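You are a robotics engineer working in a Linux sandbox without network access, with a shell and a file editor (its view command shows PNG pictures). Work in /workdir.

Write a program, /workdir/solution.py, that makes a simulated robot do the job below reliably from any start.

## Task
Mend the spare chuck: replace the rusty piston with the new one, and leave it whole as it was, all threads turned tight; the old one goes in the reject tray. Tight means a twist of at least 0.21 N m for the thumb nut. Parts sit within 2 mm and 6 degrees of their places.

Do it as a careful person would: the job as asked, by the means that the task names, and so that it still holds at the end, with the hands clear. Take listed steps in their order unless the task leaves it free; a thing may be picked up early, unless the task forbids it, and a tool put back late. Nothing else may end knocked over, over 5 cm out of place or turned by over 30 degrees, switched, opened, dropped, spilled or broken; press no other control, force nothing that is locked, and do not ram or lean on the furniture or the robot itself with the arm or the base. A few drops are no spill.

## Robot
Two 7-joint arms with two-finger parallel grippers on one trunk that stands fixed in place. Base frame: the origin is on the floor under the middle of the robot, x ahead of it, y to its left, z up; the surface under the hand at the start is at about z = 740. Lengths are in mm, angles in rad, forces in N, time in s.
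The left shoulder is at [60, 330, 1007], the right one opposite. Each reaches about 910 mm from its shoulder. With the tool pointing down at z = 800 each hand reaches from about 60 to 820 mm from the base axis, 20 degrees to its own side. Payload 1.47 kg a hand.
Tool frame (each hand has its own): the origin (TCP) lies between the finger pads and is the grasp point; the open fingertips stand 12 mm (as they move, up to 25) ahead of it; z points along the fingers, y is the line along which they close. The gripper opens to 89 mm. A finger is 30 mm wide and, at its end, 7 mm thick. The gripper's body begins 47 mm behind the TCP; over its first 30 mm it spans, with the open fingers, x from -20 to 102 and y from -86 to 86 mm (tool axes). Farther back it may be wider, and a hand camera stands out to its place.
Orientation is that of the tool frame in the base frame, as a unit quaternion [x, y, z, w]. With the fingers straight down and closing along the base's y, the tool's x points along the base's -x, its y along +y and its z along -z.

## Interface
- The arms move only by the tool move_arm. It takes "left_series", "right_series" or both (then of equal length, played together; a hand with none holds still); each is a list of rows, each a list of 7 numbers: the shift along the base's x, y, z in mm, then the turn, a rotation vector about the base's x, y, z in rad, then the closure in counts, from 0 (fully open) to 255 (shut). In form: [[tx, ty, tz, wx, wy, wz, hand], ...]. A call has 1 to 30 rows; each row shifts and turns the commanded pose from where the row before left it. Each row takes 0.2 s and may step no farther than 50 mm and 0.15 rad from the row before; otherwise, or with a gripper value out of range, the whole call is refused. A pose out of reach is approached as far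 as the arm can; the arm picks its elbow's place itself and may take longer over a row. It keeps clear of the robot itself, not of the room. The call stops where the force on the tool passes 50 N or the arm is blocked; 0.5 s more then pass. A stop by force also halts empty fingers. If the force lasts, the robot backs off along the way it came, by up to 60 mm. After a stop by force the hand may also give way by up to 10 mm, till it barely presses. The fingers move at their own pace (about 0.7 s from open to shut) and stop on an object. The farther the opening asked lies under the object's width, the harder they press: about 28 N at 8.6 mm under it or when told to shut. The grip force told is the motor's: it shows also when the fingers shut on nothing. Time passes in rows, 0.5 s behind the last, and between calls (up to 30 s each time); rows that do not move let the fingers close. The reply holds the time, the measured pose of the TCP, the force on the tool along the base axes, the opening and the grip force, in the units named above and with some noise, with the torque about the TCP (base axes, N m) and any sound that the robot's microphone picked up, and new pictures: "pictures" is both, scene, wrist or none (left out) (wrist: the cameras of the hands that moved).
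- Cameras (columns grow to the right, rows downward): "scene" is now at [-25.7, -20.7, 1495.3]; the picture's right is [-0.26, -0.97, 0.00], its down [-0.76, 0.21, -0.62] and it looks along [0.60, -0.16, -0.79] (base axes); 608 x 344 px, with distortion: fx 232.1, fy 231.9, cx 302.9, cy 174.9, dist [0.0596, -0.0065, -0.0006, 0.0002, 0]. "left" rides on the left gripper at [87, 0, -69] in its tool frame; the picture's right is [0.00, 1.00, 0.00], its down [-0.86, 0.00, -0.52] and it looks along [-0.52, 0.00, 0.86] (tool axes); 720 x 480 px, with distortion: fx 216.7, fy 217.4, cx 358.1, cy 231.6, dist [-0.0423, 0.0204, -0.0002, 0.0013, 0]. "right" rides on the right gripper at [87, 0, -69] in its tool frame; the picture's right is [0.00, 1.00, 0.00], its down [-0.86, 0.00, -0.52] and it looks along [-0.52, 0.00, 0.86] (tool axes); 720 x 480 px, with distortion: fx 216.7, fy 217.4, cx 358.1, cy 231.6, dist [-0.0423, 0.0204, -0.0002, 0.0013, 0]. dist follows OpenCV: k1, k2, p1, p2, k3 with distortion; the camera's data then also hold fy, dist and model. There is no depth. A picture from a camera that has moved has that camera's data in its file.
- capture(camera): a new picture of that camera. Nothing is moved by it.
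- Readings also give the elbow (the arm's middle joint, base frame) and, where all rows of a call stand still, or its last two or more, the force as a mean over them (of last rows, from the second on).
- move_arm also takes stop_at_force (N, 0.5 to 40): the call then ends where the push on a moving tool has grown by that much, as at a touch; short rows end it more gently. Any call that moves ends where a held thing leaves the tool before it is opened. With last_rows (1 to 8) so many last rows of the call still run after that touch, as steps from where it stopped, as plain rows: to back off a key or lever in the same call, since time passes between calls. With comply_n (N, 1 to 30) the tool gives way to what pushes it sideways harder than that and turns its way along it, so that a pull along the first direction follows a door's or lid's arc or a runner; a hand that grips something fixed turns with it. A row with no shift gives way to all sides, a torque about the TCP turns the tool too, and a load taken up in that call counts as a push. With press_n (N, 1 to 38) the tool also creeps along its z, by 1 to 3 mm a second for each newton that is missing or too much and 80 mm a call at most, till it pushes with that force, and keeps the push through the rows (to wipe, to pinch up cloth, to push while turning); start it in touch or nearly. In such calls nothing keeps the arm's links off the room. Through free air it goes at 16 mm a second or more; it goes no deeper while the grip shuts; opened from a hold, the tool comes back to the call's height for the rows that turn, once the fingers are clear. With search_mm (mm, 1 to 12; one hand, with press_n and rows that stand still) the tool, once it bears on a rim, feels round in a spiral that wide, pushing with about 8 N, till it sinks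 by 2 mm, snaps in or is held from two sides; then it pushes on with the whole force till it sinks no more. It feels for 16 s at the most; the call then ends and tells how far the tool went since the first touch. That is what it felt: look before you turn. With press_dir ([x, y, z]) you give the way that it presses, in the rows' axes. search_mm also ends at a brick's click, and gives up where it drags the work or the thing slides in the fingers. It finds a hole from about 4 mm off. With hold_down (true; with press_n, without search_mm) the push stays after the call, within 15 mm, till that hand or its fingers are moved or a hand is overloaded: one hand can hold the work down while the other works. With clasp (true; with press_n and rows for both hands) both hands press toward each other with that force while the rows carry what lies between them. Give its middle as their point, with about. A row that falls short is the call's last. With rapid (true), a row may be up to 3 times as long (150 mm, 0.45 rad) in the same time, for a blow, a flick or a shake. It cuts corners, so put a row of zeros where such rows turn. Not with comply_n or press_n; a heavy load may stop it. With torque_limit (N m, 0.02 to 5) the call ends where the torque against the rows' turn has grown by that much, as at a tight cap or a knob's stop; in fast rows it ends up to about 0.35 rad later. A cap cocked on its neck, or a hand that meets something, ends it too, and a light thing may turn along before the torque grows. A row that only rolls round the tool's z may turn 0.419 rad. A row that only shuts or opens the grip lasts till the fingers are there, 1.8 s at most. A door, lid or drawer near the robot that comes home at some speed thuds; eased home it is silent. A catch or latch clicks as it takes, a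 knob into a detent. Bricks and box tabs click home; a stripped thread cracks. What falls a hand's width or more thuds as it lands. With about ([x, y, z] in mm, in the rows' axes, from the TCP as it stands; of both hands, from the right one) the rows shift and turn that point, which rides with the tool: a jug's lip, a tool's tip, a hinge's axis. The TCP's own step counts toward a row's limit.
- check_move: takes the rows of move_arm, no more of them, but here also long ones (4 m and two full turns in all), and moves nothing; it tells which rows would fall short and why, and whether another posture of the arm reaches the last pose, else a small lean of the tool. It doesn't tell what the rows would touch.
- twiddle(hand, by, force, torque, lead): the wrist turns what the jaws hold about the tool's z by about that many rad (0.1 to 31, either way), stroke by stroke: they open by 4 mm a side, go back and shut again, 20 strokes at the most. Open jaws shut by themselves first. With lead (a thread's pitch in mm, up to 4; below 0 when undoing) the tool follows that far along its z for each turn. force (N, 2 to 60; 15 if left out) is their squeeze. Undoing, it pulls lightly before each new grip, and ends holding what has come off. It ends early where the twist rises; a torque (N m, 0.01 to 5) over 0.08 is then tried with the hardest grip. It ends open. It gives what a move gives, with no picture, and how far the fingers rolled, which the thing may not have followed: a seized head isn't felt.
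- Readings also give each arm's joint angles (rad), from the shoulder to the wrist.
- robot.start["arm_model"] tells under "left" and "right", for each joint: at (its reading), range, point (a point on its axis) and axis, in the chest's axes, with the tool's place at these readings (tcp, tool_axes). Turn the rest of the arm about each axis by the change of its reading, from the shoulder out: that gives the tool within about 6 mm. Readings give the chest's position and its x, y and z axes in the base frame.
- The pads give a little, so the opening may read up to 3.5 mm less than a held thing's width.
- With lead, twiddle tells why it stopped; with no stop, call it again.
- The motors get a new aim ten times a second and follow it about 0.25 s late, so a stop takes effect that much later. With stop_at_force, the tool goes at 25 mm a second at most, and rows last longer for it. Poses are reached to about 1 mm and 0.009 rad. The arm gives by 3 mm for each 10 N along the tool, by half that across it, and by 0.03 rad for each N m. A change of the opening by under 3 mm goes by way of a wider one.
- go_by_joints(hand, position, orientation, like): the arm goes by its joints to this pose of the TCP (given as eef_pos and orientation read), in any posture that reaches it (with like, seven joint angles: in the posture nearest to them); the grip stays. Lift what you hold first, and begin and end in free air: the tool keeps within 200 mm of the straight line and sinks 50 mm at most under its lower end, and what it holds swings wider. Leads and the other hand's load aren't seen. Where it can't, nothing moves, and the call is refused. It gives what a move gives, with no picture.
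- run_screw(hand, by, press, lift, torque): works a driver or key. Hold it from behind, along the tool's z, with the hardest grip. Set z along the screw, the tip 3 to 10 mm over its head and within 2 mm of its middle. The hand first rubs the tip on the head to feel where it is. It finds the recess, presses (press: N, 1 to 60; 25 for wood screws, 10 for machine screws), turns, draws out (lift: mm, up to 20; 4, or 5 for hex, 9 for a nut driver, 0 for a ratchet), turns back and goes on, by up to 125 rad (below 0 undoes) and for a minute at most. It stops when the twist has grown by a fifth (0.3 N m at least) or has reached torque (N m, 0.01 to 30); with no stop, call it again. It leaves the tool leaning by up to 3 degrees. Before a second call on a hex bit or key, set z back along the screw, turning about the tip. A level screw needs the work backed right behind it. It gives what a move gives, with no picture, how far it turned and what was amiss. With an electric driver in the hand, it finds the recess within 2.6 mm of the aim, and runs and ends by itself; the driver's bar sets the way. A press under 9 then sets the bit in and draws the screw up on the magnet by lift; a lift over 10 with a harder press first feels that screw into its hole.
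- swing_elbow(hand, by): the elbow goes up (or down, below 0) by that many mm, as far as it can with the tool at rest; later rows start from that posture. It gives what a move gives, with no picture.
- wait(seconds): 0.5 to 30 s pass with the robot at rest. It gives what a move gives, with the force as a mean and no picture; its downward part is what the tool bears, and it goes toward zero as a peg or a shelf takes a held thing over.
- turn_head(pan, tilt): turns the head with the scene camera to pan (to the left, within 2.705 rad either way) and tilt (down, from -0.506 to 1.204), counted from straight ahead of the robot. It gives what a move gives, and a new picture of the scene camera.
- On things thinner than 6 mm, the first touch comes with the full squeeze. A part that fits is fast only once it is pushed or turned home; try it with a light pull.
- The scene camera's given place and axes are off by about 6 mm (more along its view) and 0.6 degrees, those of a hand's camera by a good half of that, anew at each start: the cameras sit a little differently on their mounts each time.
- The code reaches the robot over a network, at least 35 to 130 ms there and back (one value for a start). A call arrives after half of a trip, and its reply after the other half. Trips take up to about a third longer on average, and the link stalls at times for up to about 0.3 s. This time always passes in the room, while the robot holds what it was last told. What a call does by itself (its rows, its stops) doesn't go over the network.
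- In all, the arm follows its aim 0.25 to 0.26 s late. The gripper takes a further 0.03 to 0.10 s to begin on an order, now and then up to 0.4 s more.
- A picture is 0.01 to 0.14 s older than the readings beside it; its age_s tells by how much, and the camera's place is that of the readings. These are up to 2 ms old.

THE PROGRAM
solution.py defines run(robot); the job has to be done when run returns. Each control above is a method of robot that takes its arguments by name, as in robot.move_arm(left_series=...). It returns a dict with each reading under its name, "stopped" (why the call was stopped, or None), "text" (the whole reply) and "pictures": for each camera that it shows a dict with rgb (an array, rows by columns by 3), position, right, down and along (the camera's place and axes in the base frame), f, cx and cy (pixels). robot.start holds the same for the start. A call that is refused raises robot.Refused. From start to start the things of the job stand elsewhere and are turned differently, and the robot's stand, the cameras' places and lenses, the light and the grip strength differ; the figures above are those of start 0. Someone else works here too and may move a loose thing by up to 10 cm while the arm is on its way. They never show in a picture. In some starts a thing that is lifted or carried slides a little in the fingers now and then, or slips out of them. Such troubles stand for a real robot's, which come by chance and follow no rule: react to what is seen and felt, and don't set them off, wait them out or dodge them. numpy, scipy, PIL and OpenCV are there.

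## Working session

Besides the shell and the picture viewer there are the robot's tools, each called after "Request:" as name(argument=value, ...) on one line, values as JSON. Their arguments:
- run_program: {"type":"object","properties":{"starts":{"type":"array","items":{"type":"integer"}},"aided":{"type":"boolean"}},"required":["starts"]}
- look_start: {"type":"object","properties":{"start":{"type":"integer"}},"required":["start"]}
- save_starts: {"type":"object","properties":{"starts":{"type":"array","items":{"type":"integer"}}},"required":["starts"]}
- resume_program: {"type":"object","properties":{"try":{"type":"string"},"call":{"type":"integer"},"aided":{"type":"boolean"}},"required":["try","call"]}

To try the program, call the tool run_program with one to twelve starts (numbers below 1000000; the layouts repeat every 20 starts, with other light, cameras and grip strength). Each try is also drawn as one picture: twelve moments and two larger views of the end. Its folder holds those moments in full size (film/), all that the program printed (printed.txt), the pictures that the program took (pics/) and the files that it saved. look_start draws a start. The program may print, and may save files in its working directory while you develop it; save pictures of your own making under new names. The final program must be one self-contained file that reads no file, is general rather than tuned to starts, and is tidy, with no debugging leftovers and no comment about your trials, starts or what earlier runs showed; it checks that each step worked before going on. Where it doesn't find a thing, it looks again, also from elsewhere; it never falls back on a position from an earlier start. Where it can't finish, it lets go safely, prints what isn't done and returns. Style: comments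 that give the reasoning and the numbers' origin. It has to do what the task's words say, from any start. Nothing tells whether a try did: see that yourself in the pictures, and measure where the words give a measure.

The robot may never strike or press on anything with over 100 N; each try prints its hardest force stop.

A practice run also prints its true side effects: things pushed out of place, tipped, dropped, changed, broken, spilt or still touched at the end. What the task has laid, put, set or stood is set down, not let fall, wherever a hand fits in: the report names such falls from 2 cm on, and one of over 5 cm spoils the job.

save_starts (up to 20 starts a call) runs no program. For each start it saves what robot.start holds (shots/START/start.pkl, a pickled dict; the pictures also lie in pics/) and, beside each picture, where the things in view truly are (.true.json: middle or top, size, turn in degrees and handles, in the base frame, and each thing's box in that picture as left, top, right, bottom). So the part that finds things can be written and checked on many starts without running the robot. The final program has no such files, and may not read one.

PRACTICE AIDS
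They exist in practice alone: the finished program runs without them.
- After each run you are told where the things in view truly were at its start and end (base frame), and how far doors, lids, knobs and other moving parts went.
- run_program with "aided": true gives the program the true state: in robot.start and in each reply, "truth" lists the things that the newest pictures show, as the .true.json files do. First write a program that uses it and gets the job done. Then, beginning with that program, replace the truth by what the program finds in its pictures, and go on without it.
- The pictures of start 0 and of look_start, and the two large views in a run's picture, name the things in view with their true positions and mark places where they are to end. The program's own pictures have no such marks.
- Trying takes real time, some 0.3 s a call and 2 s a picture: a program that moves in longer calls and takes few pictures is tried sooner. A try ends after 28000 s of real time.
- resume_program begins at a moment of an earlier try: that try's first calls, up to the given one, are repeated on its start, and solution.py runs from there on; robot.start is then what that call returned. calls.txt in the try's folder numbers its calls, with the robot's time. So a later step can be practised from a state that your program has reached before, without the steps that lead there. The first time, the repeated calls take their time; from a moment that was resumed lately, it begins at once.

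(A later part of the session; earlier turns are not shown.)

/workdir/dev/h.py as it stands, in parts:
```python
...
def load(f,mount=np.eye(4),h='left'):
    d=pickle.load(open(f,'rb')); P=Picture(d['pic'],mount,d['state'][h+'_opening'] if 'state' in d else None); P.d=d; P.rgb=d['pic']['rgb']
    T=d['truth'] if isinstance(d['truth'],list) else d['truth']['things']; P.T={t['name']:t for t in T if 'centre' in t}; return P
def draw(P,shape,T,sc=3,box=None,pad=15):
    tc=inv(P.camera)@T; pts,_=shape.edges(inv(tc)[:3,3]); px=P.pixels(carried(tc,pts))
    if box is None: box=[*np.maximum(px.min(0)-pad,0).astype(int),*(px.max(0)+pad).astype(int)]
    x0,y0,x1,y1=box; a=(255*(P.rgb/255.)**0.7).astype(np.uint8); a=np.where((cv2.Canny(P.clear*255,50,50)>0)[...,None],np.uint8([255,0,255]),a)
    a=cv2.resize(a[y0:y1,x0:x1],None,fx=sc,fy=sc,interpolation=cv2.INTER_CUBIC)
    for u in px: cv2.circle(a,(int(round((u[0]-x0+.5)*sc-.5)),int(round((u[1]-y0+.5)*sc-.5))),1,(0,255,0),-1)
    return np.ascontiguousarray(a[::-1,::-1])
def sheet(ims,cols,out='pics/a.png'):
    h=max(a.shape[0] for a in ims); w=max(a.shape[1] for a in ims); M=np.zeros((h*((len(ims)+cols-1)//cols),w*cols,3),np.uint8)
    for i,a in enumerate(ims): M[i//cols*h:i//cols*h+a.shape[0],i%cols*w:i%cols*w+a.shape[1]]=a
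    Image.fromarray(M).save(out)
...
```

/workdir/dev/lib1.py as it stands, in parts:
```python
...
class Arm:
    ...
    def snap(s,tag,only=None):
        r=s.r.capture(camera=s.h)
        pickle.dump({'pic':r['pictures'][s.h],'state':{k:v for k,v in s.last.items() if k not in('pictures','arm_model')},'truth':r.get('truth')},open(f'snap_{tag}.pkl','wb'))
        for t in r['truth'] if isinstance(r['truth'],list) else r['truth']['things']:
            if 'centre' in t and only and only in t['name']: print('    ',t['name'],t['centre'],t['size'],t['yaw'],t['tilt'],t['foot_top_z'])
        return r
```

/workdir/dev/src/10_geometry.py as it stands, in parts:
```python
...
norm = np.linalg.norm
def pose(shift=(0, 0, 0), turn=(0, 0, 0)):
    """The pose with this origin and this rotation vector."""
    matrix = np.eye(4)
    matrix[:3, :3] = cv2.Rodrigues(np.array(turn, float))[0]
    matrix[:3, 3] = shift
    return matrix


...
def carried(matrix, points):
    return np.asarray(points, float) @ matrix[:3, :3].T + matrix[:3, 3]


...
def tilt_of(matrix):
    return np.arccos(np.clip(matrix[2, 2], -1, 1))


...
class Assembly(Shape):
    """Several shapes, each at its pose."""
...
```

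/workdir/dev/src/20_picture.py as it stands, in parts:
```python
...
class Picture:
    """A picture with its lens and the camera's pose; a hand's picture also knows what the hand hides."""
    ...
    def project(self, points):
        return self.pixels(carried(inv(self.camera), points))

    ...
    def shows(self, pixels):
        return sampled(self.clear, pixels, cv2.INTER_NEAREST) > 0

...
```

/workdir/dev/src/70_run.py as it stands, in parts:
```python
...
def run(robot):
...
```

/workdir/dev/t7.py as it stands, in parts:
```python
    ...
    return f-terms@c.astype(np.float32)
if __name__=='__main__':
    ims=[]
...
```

```bash
cd /workdir && grep -v '\] *\. ' runs/011_start0/log.txt | grep -v 'travel\|settle' | cut -c1-150 | sed -n '121,142p'; sed -n '/line_up/,/let_go/p' runs/011_start0/log.txt | grep '\] *\. ' | cut -c1-230
cat > dev/vf.py <<'EOF'
# vf.py run fit... : overlay of fits
exec(open('/workdir/dev/h.py').read())
def lp(run,n,mount=np.eye(4)):
    d=pickle.load(open(f'{run}/p{n}.pkl','rb')); d['pic']['rgb']=cv2.imdecode(d['pic']['rgb'],-1)
    P=Picture(d['pic'],mount,d['opening']); P.rgb=d['pic']['rgb']; P.truth=d['truth']; return P
def getfit(run,i):
    f=pickle.load(open(f'{run}/fits.pkl','rb'))[i]
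    sh=Assembly([(globals()[n],at) for n,at in f['members']]) if len(f['members'])>1 else globals()[f['members'][0][0]]
    return f,sh,[lp(run,n,m) for n,m in f['pics']]
if __name__=='__main__':
    ims=[]
    for a in sys.argv[1:]:
        if '_' in a: run='runs/'+a; continue
        f,sh,Ps=getfit(run,int(a))
        for P in Ps:
            im=draw(P,sh,f['pose'],4,pad=25); k=min(1,500/max(im.shape[:2])); im=cv2.resize(im,None,fx=k,fy=k,interpolation=cv2.INTER_AREA)
            cv2.putText(im,f"{run[5:]} {a} {f['score']:.2f}",(3,14),0,.5,(255,255,0),1); ims.append(im)
        T=P.truth
        if T:
            T=[t for t in (T if isinstance(T,list) else T['things']) if 'centre' in t]
            c=carried(f['pose'],(0,0,sh.rims[:,2].max()/2))
            if T:
                t=min(T,key=lambda t:norm(t['centre']-c)); print(a,c,round(np.degrees(tilt_of(f['pose'])),1),'| truth',t['name'],t['centre'],t['tilt'],t['foot_top_z'])
    sheet(ims,min(4,len(ims)))
EOF
python3 dev/vf.py 011_start0 14 16 26 27 29 33 34 35 36 37
```

```text
[ 174  328.5]       IN HAND new piston (-0.3,0.2,-48.7 tilt 0.0 yaw -0.0) -> (-0.3,-0.4,-49.1 tilt 0.0 yaw -0.0)
[ 174  328.5]     < carry_over  = [(610.3,0.4,760.0 tilt 0.0 yaw 89.9),pic33] 
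[ 174  328.5]     FIT35 BODY 1 [pic33] 1 score 0.56 (610.1,0.6,740.0 tilt 0.0 yaw 89.8) moved [ 0.21  0.21 -0.  ]
[ 177  330.9]   < line_up  = [(610.1,0.6,760.0 tilt 0.0 yaw 89.8),(609.7,0.9,809.1 tilt 180.0 yaw -90.2)] 
[ 177  330.9]   > lower (609.7,0.9,809.1 tilt 180.0 yaw -90.2) 2
[ 178  335.0]   < lower  = -0.252 
[ 178  335.0]   > let_go (610.1,0.6,760.0 tilt 0.0 yaw 89.8)
[ 182  339.5]     FIT36 PISTON 1 [pic34] 1 score 0.48 (610.2,2.8,760.0 tilt 0.0 yaw 89.8) moved [ 2.18 -0.07  0.  ]
[ 182  339.5]   SETBACK the new piston is not on its seat
[ 182  339.5] > recover 
[ 184  341.1] > search new piston
[ 190  353.5]   < sightings new piston [pic35,pic36,pic37] = [(997.5,537.5,740.0 tilt 0.0 yaw 0.0),(962.5,-650.0,740.0 tilt 0.0 yaw 0.0),(822.5,-650.0
[ 196  364.4]     < sightings new piston [pic38,pic39,pic40] = [(250.0,112.5,740.0 tilt 0.0 yaw 0.0),(777.5,-55.0,740.0 tilt 0.0 yaw 0.0),(255.0,335.0
[ 196  364.4]     FIT37 PISTON 1 [pic38,pic39,pic40] 17 score 0.00 (997.5,537.5,740.0 tilt 0.0 yaw 0.0) moved [0. 0. 0.]
[ 196  364.4]     FIT38 PISTON 1 [pic38,pic39,pic40] 1 score 0.00 (997.5,537.5,740.0 tilt 0.0 yaw 0.0) moved [0. 0. 0.]
[ 196  364.4]   < recognise new piston [pic38,pic39,pic40] (997.5,537.5,740.0 tilt 0.0 yaw 0.0) = False 
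[ 202  378.2]     < sightings new piston [pic41,pic42,pic43] = [(952.5,-460.0,740.0 tilt 0.0 yaw 0.0),(417.5,-580.0,740.0 tilt 0.0 yaw 0.0),(432.5,-54
[ 202  378.2]     FIT39 PISTON 1 [pic41,pic42,pic43] 17 score 0.28 (956.8,-657.0,762.1 tilt 103.4 yaw -89.9) moved [-5.75 -6.97 22.06]
[ 202  378.2]   < recognise new piston [pic41,pic42,pic43] (962.5,-650.0,740.0 tilt 0.0 yaw 0.0) = False 
[ 208  389.4] Traceback (most recent call last):
  File "solution.py", line 1358, in run
    try: _run(_Robot(robot))
[ 173  327.5]         . r 13 [83.13 99.2  49.    0.    0.    0.17]  -> [612.1, 0.9, 838.6] F [0.1, -0.3, -0.8] M [0.01, 0.0, 0.0] op 14.5 27.3 J7 1.604  
[ 174  328.5]       . r 2 [0. 0. 0. 0. 0. 0.] {'pictures': 'wrist'} -> [611.5, 1.0, 837.8] F [-0.15, 0.14, -1.81] M [-0.06, 0.0, -0.01] op 14.5 27.2 J7 1.604  
[ 175  329.3]       . r 1 [-1.28 -0.06 -4.02  0.    0.    0.  ]  -> [610.6, 0.9, 833.9] F [-0.4, 0.3, -1.1] M [-0.02, -0.01, -0.02] op 14.5 27.1 J7 1.592  
[ 176  330.1]       . r 1 [-0.65  0.01 -1.29  0.    0.   -0.  ]  -> [609.4, 0.0, 832.7] F [0.1, -0.2, -1.9] M [0.0, 0.01, 0.03] op 14.5 27.2 J7 1.597  
[ 177  330.9]       . r 1 [ 0.19  0.64 -0.45  0.    0.    0.  ]  -> [609.7, 0.8, 831.9] F [-0.4, 0.4, -1.8] M [0.03, -0.01, 0.0] op 14.5 26.8 J7 1.599  
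[ 178  335.0]     . r 19 [  0.     0.   -28.85   0.     0.     0.  ] {'stop_at_force': 5} -> [609.4, 0.9, 808.8] F [0.4, 0.4, -0.3] M [0.0, 0.02, -0.01] op 14.5 26.6 J7 1.592 stopped in row 18 (right hand): the force on the tool c
14 [610.86  60.74 799.55] 0.0 | truth thumb nut [610.0, 60.0, 799.0] 0 [790.0, 809.0]
16 [512.48  70.28 801.47] 1.9 | truth thumb nut [510.0, 69.0, 803.0] 1 [793.0, 813.0]
26 [610.83  -1.06 783.25] 0.0 | truth rusty piston [610.0, -1.0, 784.0] 0 [760.0, 807.0]
27 [610.65  -0.34 783.25] 0.0 | truth rusty piston [611.0, 0.0, 784.0] 0 [760.0, 807.0]
29 [ 568.14 -283.32  816.15] 11.6 | truth rusty piston [568.0, -283.0, 819.0] 0 [796.0, 843.0]
33 [527.14 -98.79 763.25] 0.0 | truth new piston [527.0, -99.0, 764.0] 0 [740.0, 787.0]
34 [611.94   0.66 812.  ] 0.0 | truth new piston [612.0, 0.0, 813.0] 0 [789.0, 836.0]
35 [610.11   0.58 769.  ] 0.0 | truth new piston [612.0, 0.0, 813.0] 0 [789.0, 836.0]
36 [610.19   2.76 783.25] 0.0 | truth new piston [609.0, 0.0, 784.0] 0 [760.0, 807.0]Traceback (most recent call last):
  File "/workdir/dev/vf.py", line 16, in <module>
    im=draw(P,sh,f['pose'],4,pad=25); k=min(1,500/max(im.shape[:2])); im=cv2.resize(im,None,fx=k,fy=k,interpolation=cv2.INTER_AREA)
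  File "<string>", line 12, in draw
cv2.error: OpenCV(4.12.0) /io/opencv/modules/imgproc/src/resize.cpp:4208: error: (-215:Assertion failed) !ssize.empty() in function 'resize'
```

View /workdir/pics/a.png

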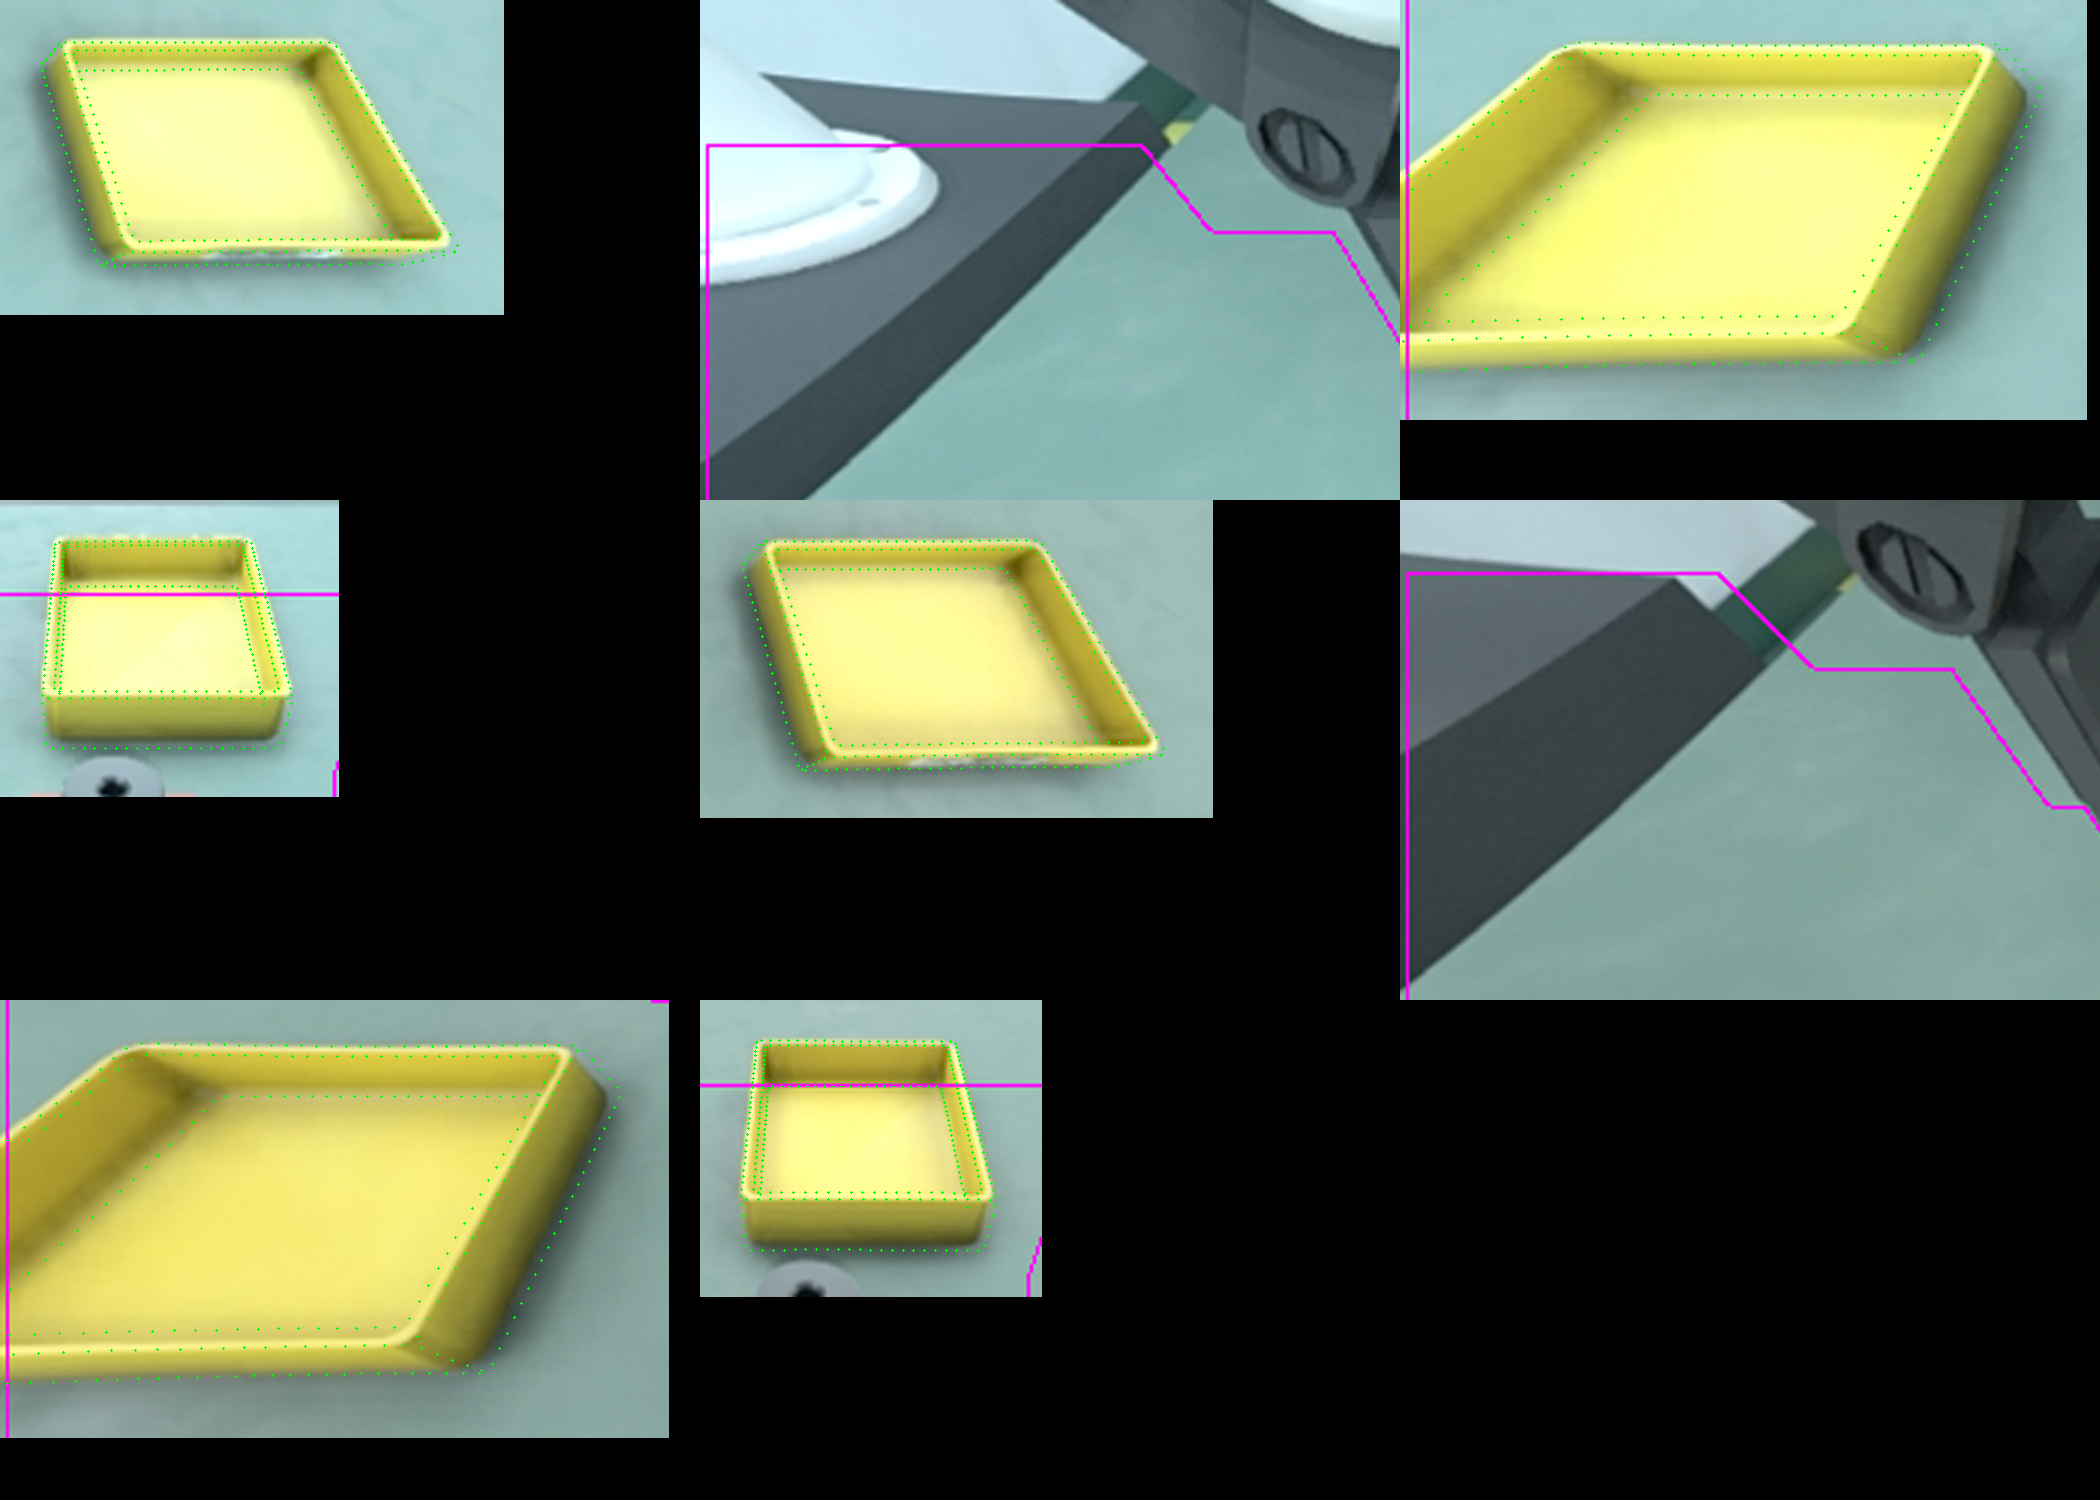

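```bash
cd /workdir && python3 dev/vf.py 011_start0 14 15 26 27 28 33 34 36 >/dev/null
```

```text
(no output)
```

View /workdir/pics/a.png

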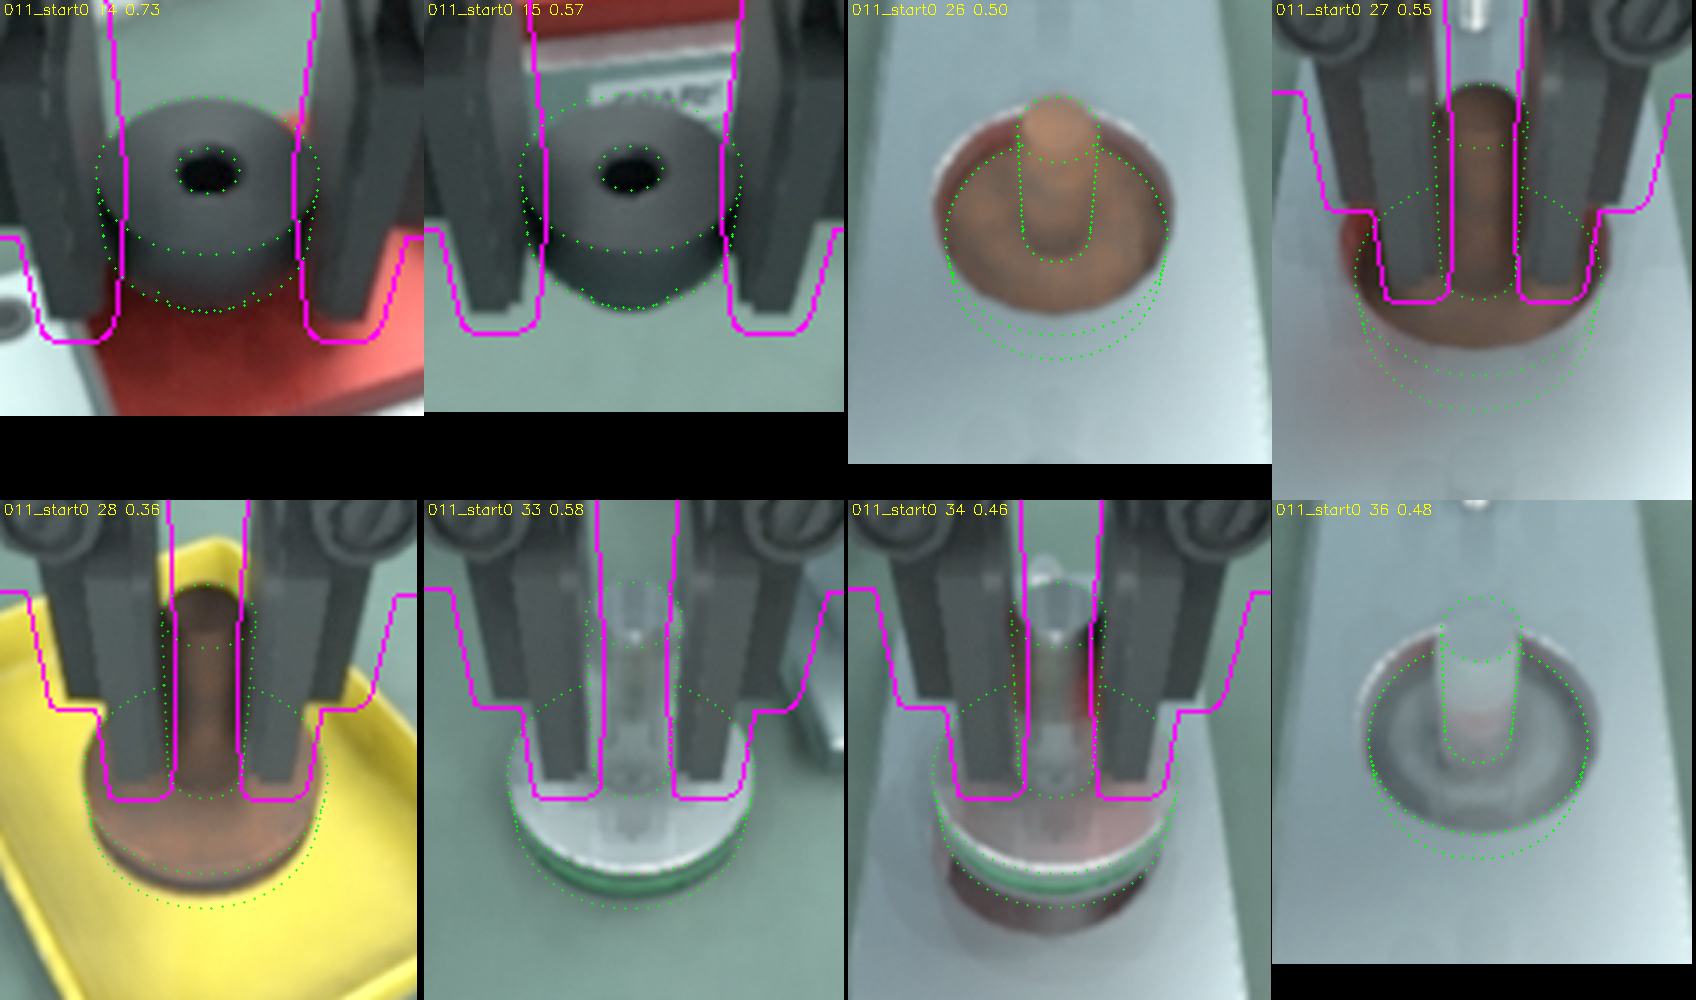

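```bash
cd /workdir && grep '\] *\. ' runs/011_start0/log.txt | sed -n '17,33p;66,80p;92,103p' | sed 's/  */ /g' | cut -c1-200
cat > dev/t10.py <<'EOF'
exec(open('dev/vf.py').read().split("if __name__")[0])
M=pickle.load(open('dev/mounts.pkl','rb')); ims=[]
for s in (3,4,2,9,7,11):
  x=M[s]
  for n in ('cal1','cal2','cal3','cal4','pv00'):
    P=load(f'runs/009_start{s}/snap_{n}.pkl',pose(x[:3],x[3:6]))
    if 'new piston' not in P.T: continue
    c=np.array(P.T['new piston']['centre']); u=P.project(c[None]); d=P.camera[:3,3]-c
    if P.shows(u)[0] and d[2]<norm(d[:2])*1.2:
        x0,y0=np.maximum(u[0].astype(int)-40,0); a=cv2.resize(P.rgb[y0:y0+80,x0:x0+80],None,fx=5,fy=5,interpolation=cv2.INTER_CUBIC); ims.append(a[::-1,::-1])
for f in ('runs/011_start0/p30.pkl','runs/011_start0/p31.pkl'):
    P=lp('runs/011_start0',f[-6:-4]); ims.append(cv2.resize(P.rgb[185:285,308:408],None,fx=4,fy=4,interpolation=cv2.INTER_CUBIC)[::-1,::-1])
sheet(ims[-10:],5)
EOF
python3 dev/t10.py
```

```text
[ 17 44.9] . r 2 [0. 0. 0. 0. 0. 0.] {'pictures': 'wrist'} -> [610.1, -59.7, 853.7] F [-0.02, -0.02, 0.11] M [0.01, 0.0, 0.02] op 88.7 0.0 J7 1.639 
[ 18 46.1] . r 1 [0. 0. 0. 0. 0. 0.] -> [610.1, -59.7, 853.7] F [-0.3, 0.01, -0.12] M [-0.02, 0.0, 0.03] op 43.5 0.1 J7 1.639 
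[ 19 46.9] . r 1 [-0.46 0.41 0. -0. 0. 0. ] -> [610.1, -59.7, 853.7] F [0.2, -0.2, -0.2] M [-0.01, 0.03, 0.02] op 43.5 0.0 J7 1.639 
[ 20 48.9] . r 7 [ 0. 0. -34.8 0. 0. 0. ] {'stop_at_force': 5} -> [610.1, -59.8, 818.5] F [0.7, -0.8, 0.1] M [0.01, 0.02, 0.03] op 43.5 0.1 J7 1.621 
[ 21 49.7] . r 1 [-0.32 0.36 0.28 -0. 0. 0. ] -> [610.0, -58.5, 818.7] F [-0.3, -1.3, -0.2] M [0.02, 0.01, -0.02] op 43.5 0.0 J7 1.621 
[ 22 50.4] . r 1 [-0.25 -0.55 0.14 0.01 0. -0. ] -> [609.4, -58.8, 819.5] F [1.1, -0.4, 1.1] M [0.0, 0.0, -0.01] op 43.5 0.0 J7 1.616 
[ 23 51.2] . r 1 [ 0.17 -0.34 -0.42 -0. -0. -0. ] -> [609.9, -59.5, 819.3] F [-0.3, 0.8, -0.5] M [0.03, -0.02, 0.02] op 43.5 0.1 J7 1.623 
[ 24 52.2] . r 1 [0. 0. 0. 0. 0. 0.] -> [610.1, -59.8, 819.5] F [0.11, 0.08, 0.29] M [0.0, -0.03, 0.02] op 29.1 24.6 J7 1.623 
[ 25 53.2] . r 2 [0. 0. 0. 0. 0. 0.] {'pictures': 'wrist'} -> [610.1, -59.8, 819.5] F [0.89, 0.17, 0.29] M [0.0, -0.02, 0.02] op 29.1 23.8 J7 1.623 
[ 26 54.2] . r 1 [0. 0. 0. 0. 0. 0.] -> [610.0, -59.8, 819.4] F [0.28, -0.02, 0.1] M [-0.01, -0.04, 0.03] op 40.2 0.0 J7 1.618 
[ 27 55.6] . r 4 [ 0. 0. 0. 0. 0. -1.28] -> [610.0, -59.7, 818.4] F [0.6, -0.5, -0.4] M [0.0, 0.0, 0.01] op 40.2 0.0 J7 2.885 
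[ 28 56.5] . r 1 [0. 0. 0. 0. 0. 0.] -> [610.1, -60.1, 818.2] F [-0.08, 0.07, -0.11] M [-0.03, -0.02, 0.01] op 29.7 23.0 J7 2.883 
[ 29 60.1] . r 15 [-0. 0.01 1.15 -0.01 0.03 5.78] -> [610.2, -60.1, 819.2] F [-1.7, -2.6, 0.2] M [0.02, -0.09, -0.03] op 29.7 23.1 J7 -2.69 
[ 30 61.1] . r 1 [0. 0. 0. 0. 0. 0.] -> [610.5, -59.1, 820.8] F [-0.55, -0.48, -0.31] M [0.0, -0.03, -0.03] op 39.6 0.1 J7 -2.688 
[ 31 64.5] . r 14 [ 0. 0. 0. 0.02 0.03 -5.59] -> [610.2, -60.1, 819.9] F [-0.4, -0.8, 0.5] M [0.03, 0.05, 0.02] op 39.6 0.1 J7 2.695 
[ 32 65.5] . r 1 [0. 0. 0. 0. 0. 0.] -> [610.1, -60.2, 819.9] F [0.55, 0.01, 0.29] M [0.03, 0.0, -0.06] op 29.4 23.9 J7 2.684 
[ 33 68.8] . r 14 [-0.01 0. 1.11 -0.03 0.01 5.58] -> [610.4, -60.5, 821.0] F [-1.9, -2.5, 0.4] M [0.04, 0.04, -0.06] op 29.4 24.4 J7 -2.684 
[ 66 134.3] . r 2 [0. 0. 0. 0. 0. 0.] {'pictures': 'wrist'} -> [611.5, 60.5, 852.4] F [-0.03, 0.36, 0.11] M [-0.01, -0.02, 0.02] op 88.4 0.1 J7 -2.461 
[ 67 135.5] . r 1 [0. 0. 0. 0. 0. 0.] -> [611.5, 60.5, 852.3] F [0.17, -0.13, -0.17] M [0.01, 0.0, 0.0] op 44.3 0.0 J7 -2.461 
[ 68 136.3] . r 1 [-0.59 0.28 0. 0. -0. -0. ] -> [610.8, 61.0, 852.7] F [0.2, 1.0, -0.4] M [-0.03, 0.02, -0.01] op 44.3 0.0 J7 -2.468 
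[ 69 138.2] . r 7 [ 0. 0. -33.8 0. 0. 0. ] {'stop_at_force': 5} -> [611.1, 60.5, 818.8] F [0.0, 0.7, 0.7] M [0.0, -0.02, 0.02] op 44.3 0.1 J7 -2.489 
[ 70 139.4] . r 1 [0. 0. 0. 0. 0. 0.] -> [610.8, 59.5, 818.6] F [-1.01, -1.06, 0.59] M [-0.07, 0.04, -0.01] op 29.2 22.7 J7 -2.487 
[ 71 140.4] . r 2 [0. 0. 0. 0. 0. 0.] {'pictures': 'wrist'} -> [610.8, 59.5, 818.6] F [-1.15, -2.08, 0.17] M [-0.07, 0.07, 0.02] op 29.2 22.4 J7 -2.487 
[ 72 141.4] . r 1 [0. 0. 0. 0. 0. 0.] -> [611.2, 60.7, 818.5] F [-0.04, -0.68, 0.09] M [0.02, 0.01, 0.02] op 40.3 0.1 J7 -2.485 
[ 73 144.8] . r 14 [ 0. 0. 0. -0.02 -0.01 -5.38] -> [611.0, 59.3, 819.2] F [0.3, -0.6, 0.4] M [0.0, 0.0, 0.01] op 40.3 0.1 J7 2.768 
[ 74 145.8] . r 1 [0. 0. 0. 0. 0. 0.] -> [611.4, 60.4, 819.9] F [0.19, 0.38, 1.24] M [-0.03, -0.05, 0.0] op 29.8 26.2 J7 2.77 
[ 75 149.4] . r 15 [ 0. -0. 1.13 0.02 -0. 5.67] -> [611.4, 59.8, 820.7] F [0.2, -2.0, 3.1] M [-0.05, -0.05, -0.01] op 29.8 26.3 J7 -2.754 
[ 76 150.3] . r 1 [0. 0. 0. 0. 0. 0.] -> [610.4, 60.4, 820.2] F [0.12, -0.56, 0.56] M [0.02, -0.01, -0.02] op 39.9 0.0 J7 -2.754 
[ 77 154.1] . r 15 [ 0. 0. 0. -0.05 -0.01 -5.65] -> [610.5, 60.4, 820.1] F [0.2, 0.4, 0.8] M [0.0, 0.0, -0.01] op 39.9 0.0 J7 2.749 
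[ 78 155.1] . r 1 [0. 0. 0. 0. 0. 0.] -> [610.6, 60.1, 820.1] F [0.47, -0.59, 0.27] M [-0.1, -0.05, -0.04] op 29.5 24.4 J7 2.751 
[ 79 158.7] . r 15 [ 0.01 -0. 1.12 0.04 -0.01 5.65] -> [610.4, 59.9, 821.2] F [1.0, -0.3, 0.2] M [-0.05, 0.03, 0.02] op 29.5 24.3 J7 -2.751 
[ 80 159.7] . r 1 [0. 0. 0. 0. 0. 0.] -> [610.2, 60.3, 821.5] F [0.31, -0.24, 0.14] M [-0.02, 0.01, 0.02] op 39.7 0.1 J7 -2.742 
[ 92 187.4] . r 1 [0. 0. 0. 0. 0. 0.] -> [610.3, 60.4, 826.5] F [0.65, -0.63, -1.19] M [0.01, 0.01, 0.03] op 40.0 0.1 J7 -2.751 
[ 93 191.0] . r 15 [ 0. 0. 0. -0.05 -0.01 -5.65] -> [609.9, 60.7, 826.5] F [-0.5, 1.2, 0.1] M [0.0, 0.02, 0.0] op 40.0 0.1 J7 2.751 
[ 94 192.0] . r 1 [0. 0. 0. 0. 0. 0.] -> [610.7, 60.0, 826.4] F [-0.11, 0.08, 0.78] M [-0.01, -0.01, 0.01] op 30.2 25.3 J7 2.749 
[ 95 195.6] . r 15 [ 0.01 -0.01 1.12 0.06 -0.03 5.65] -> [610.3, 59.7, 827.2] F [1.0, 1.0, -1.0] M [-0.2, -0.02, 0.04] op 30.2 25.6 J7 -2.766 
[ 96 197.3] . r 6 [0. 0. 5. 0. 0. 0.] {'stop_at_force': 5} -> [610.3, 59.7, 827.2] F [0.4, 0.4, 0.2] M [-0.02, -0.01, 0.01] op 30.2 25.7 J7 -2.761 stopped in row 6 (right hand): the force on the tool 
[ 97 198.1] . r 1 [0. 0. 0. 0. 0. 0.] -> [610.3, 59.7, 827.2] F [0.32, -0.57, -0.18] M [0.01, 0.01, 0.02] op 30.2 25.8 J7 -2.759 
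[ 98 199.1] . r 1 [0. 0. 0. 0. 0. 0.] -> [610.0, 60.6, 827.3] F [0.4, -0.62, -0.05] M [0.05, 0.01, 0.0] op 40.0 0.1 J7 -2.758 
[ 99 202.7] . r 15 [ 0. 0. 0. -0.05 0. -5.66] -> [610.3, 60.6, 827.3] F [0.2, 0.0, 0.0] M [0.01, 0.0, 0.03] op 40.0 0.1 J7 2.766 
[ 100 203.6] . r 1 [0. 0. 0. 0. 0. 0.] -> [610.8, 60.2, 827.8] F [0.02, -0.01, -0.03] M [0.02, 0.04, 0.0] op 29.7 24.5 J7 2.765 
[ 101 207.2] . r 15 [ 0.01 -0. 1.13 0.06 -0.01 5.66] -> [610.7, 60.0, 829.3] F [-0.2, -0.3, -0.7] M [0.0, 0.01, 0.05] op 29.7 24.0 J7 -2.765 
[ 102 209.0] . r 6 [0. 0. 5. 0. 0. 0.] {'stop_at_force': 5} -> [610.6, 60.7, 834.0] F [0.4, -0.7, -0.2] M [-0.01, 0.0, 0.01] op 29.7 24.1 J7 -2.758 
[ 103 209.8] . r 1 [0. 0. 0. 0. 0. 0.] {'stop_at_force': 20} -> [610.4, 60.6, 833.6] F [0.31, -0.27, -0.69] M [-0.03, 0.03, 0.02] op 29.7 24.4 J7 -2.758 
```

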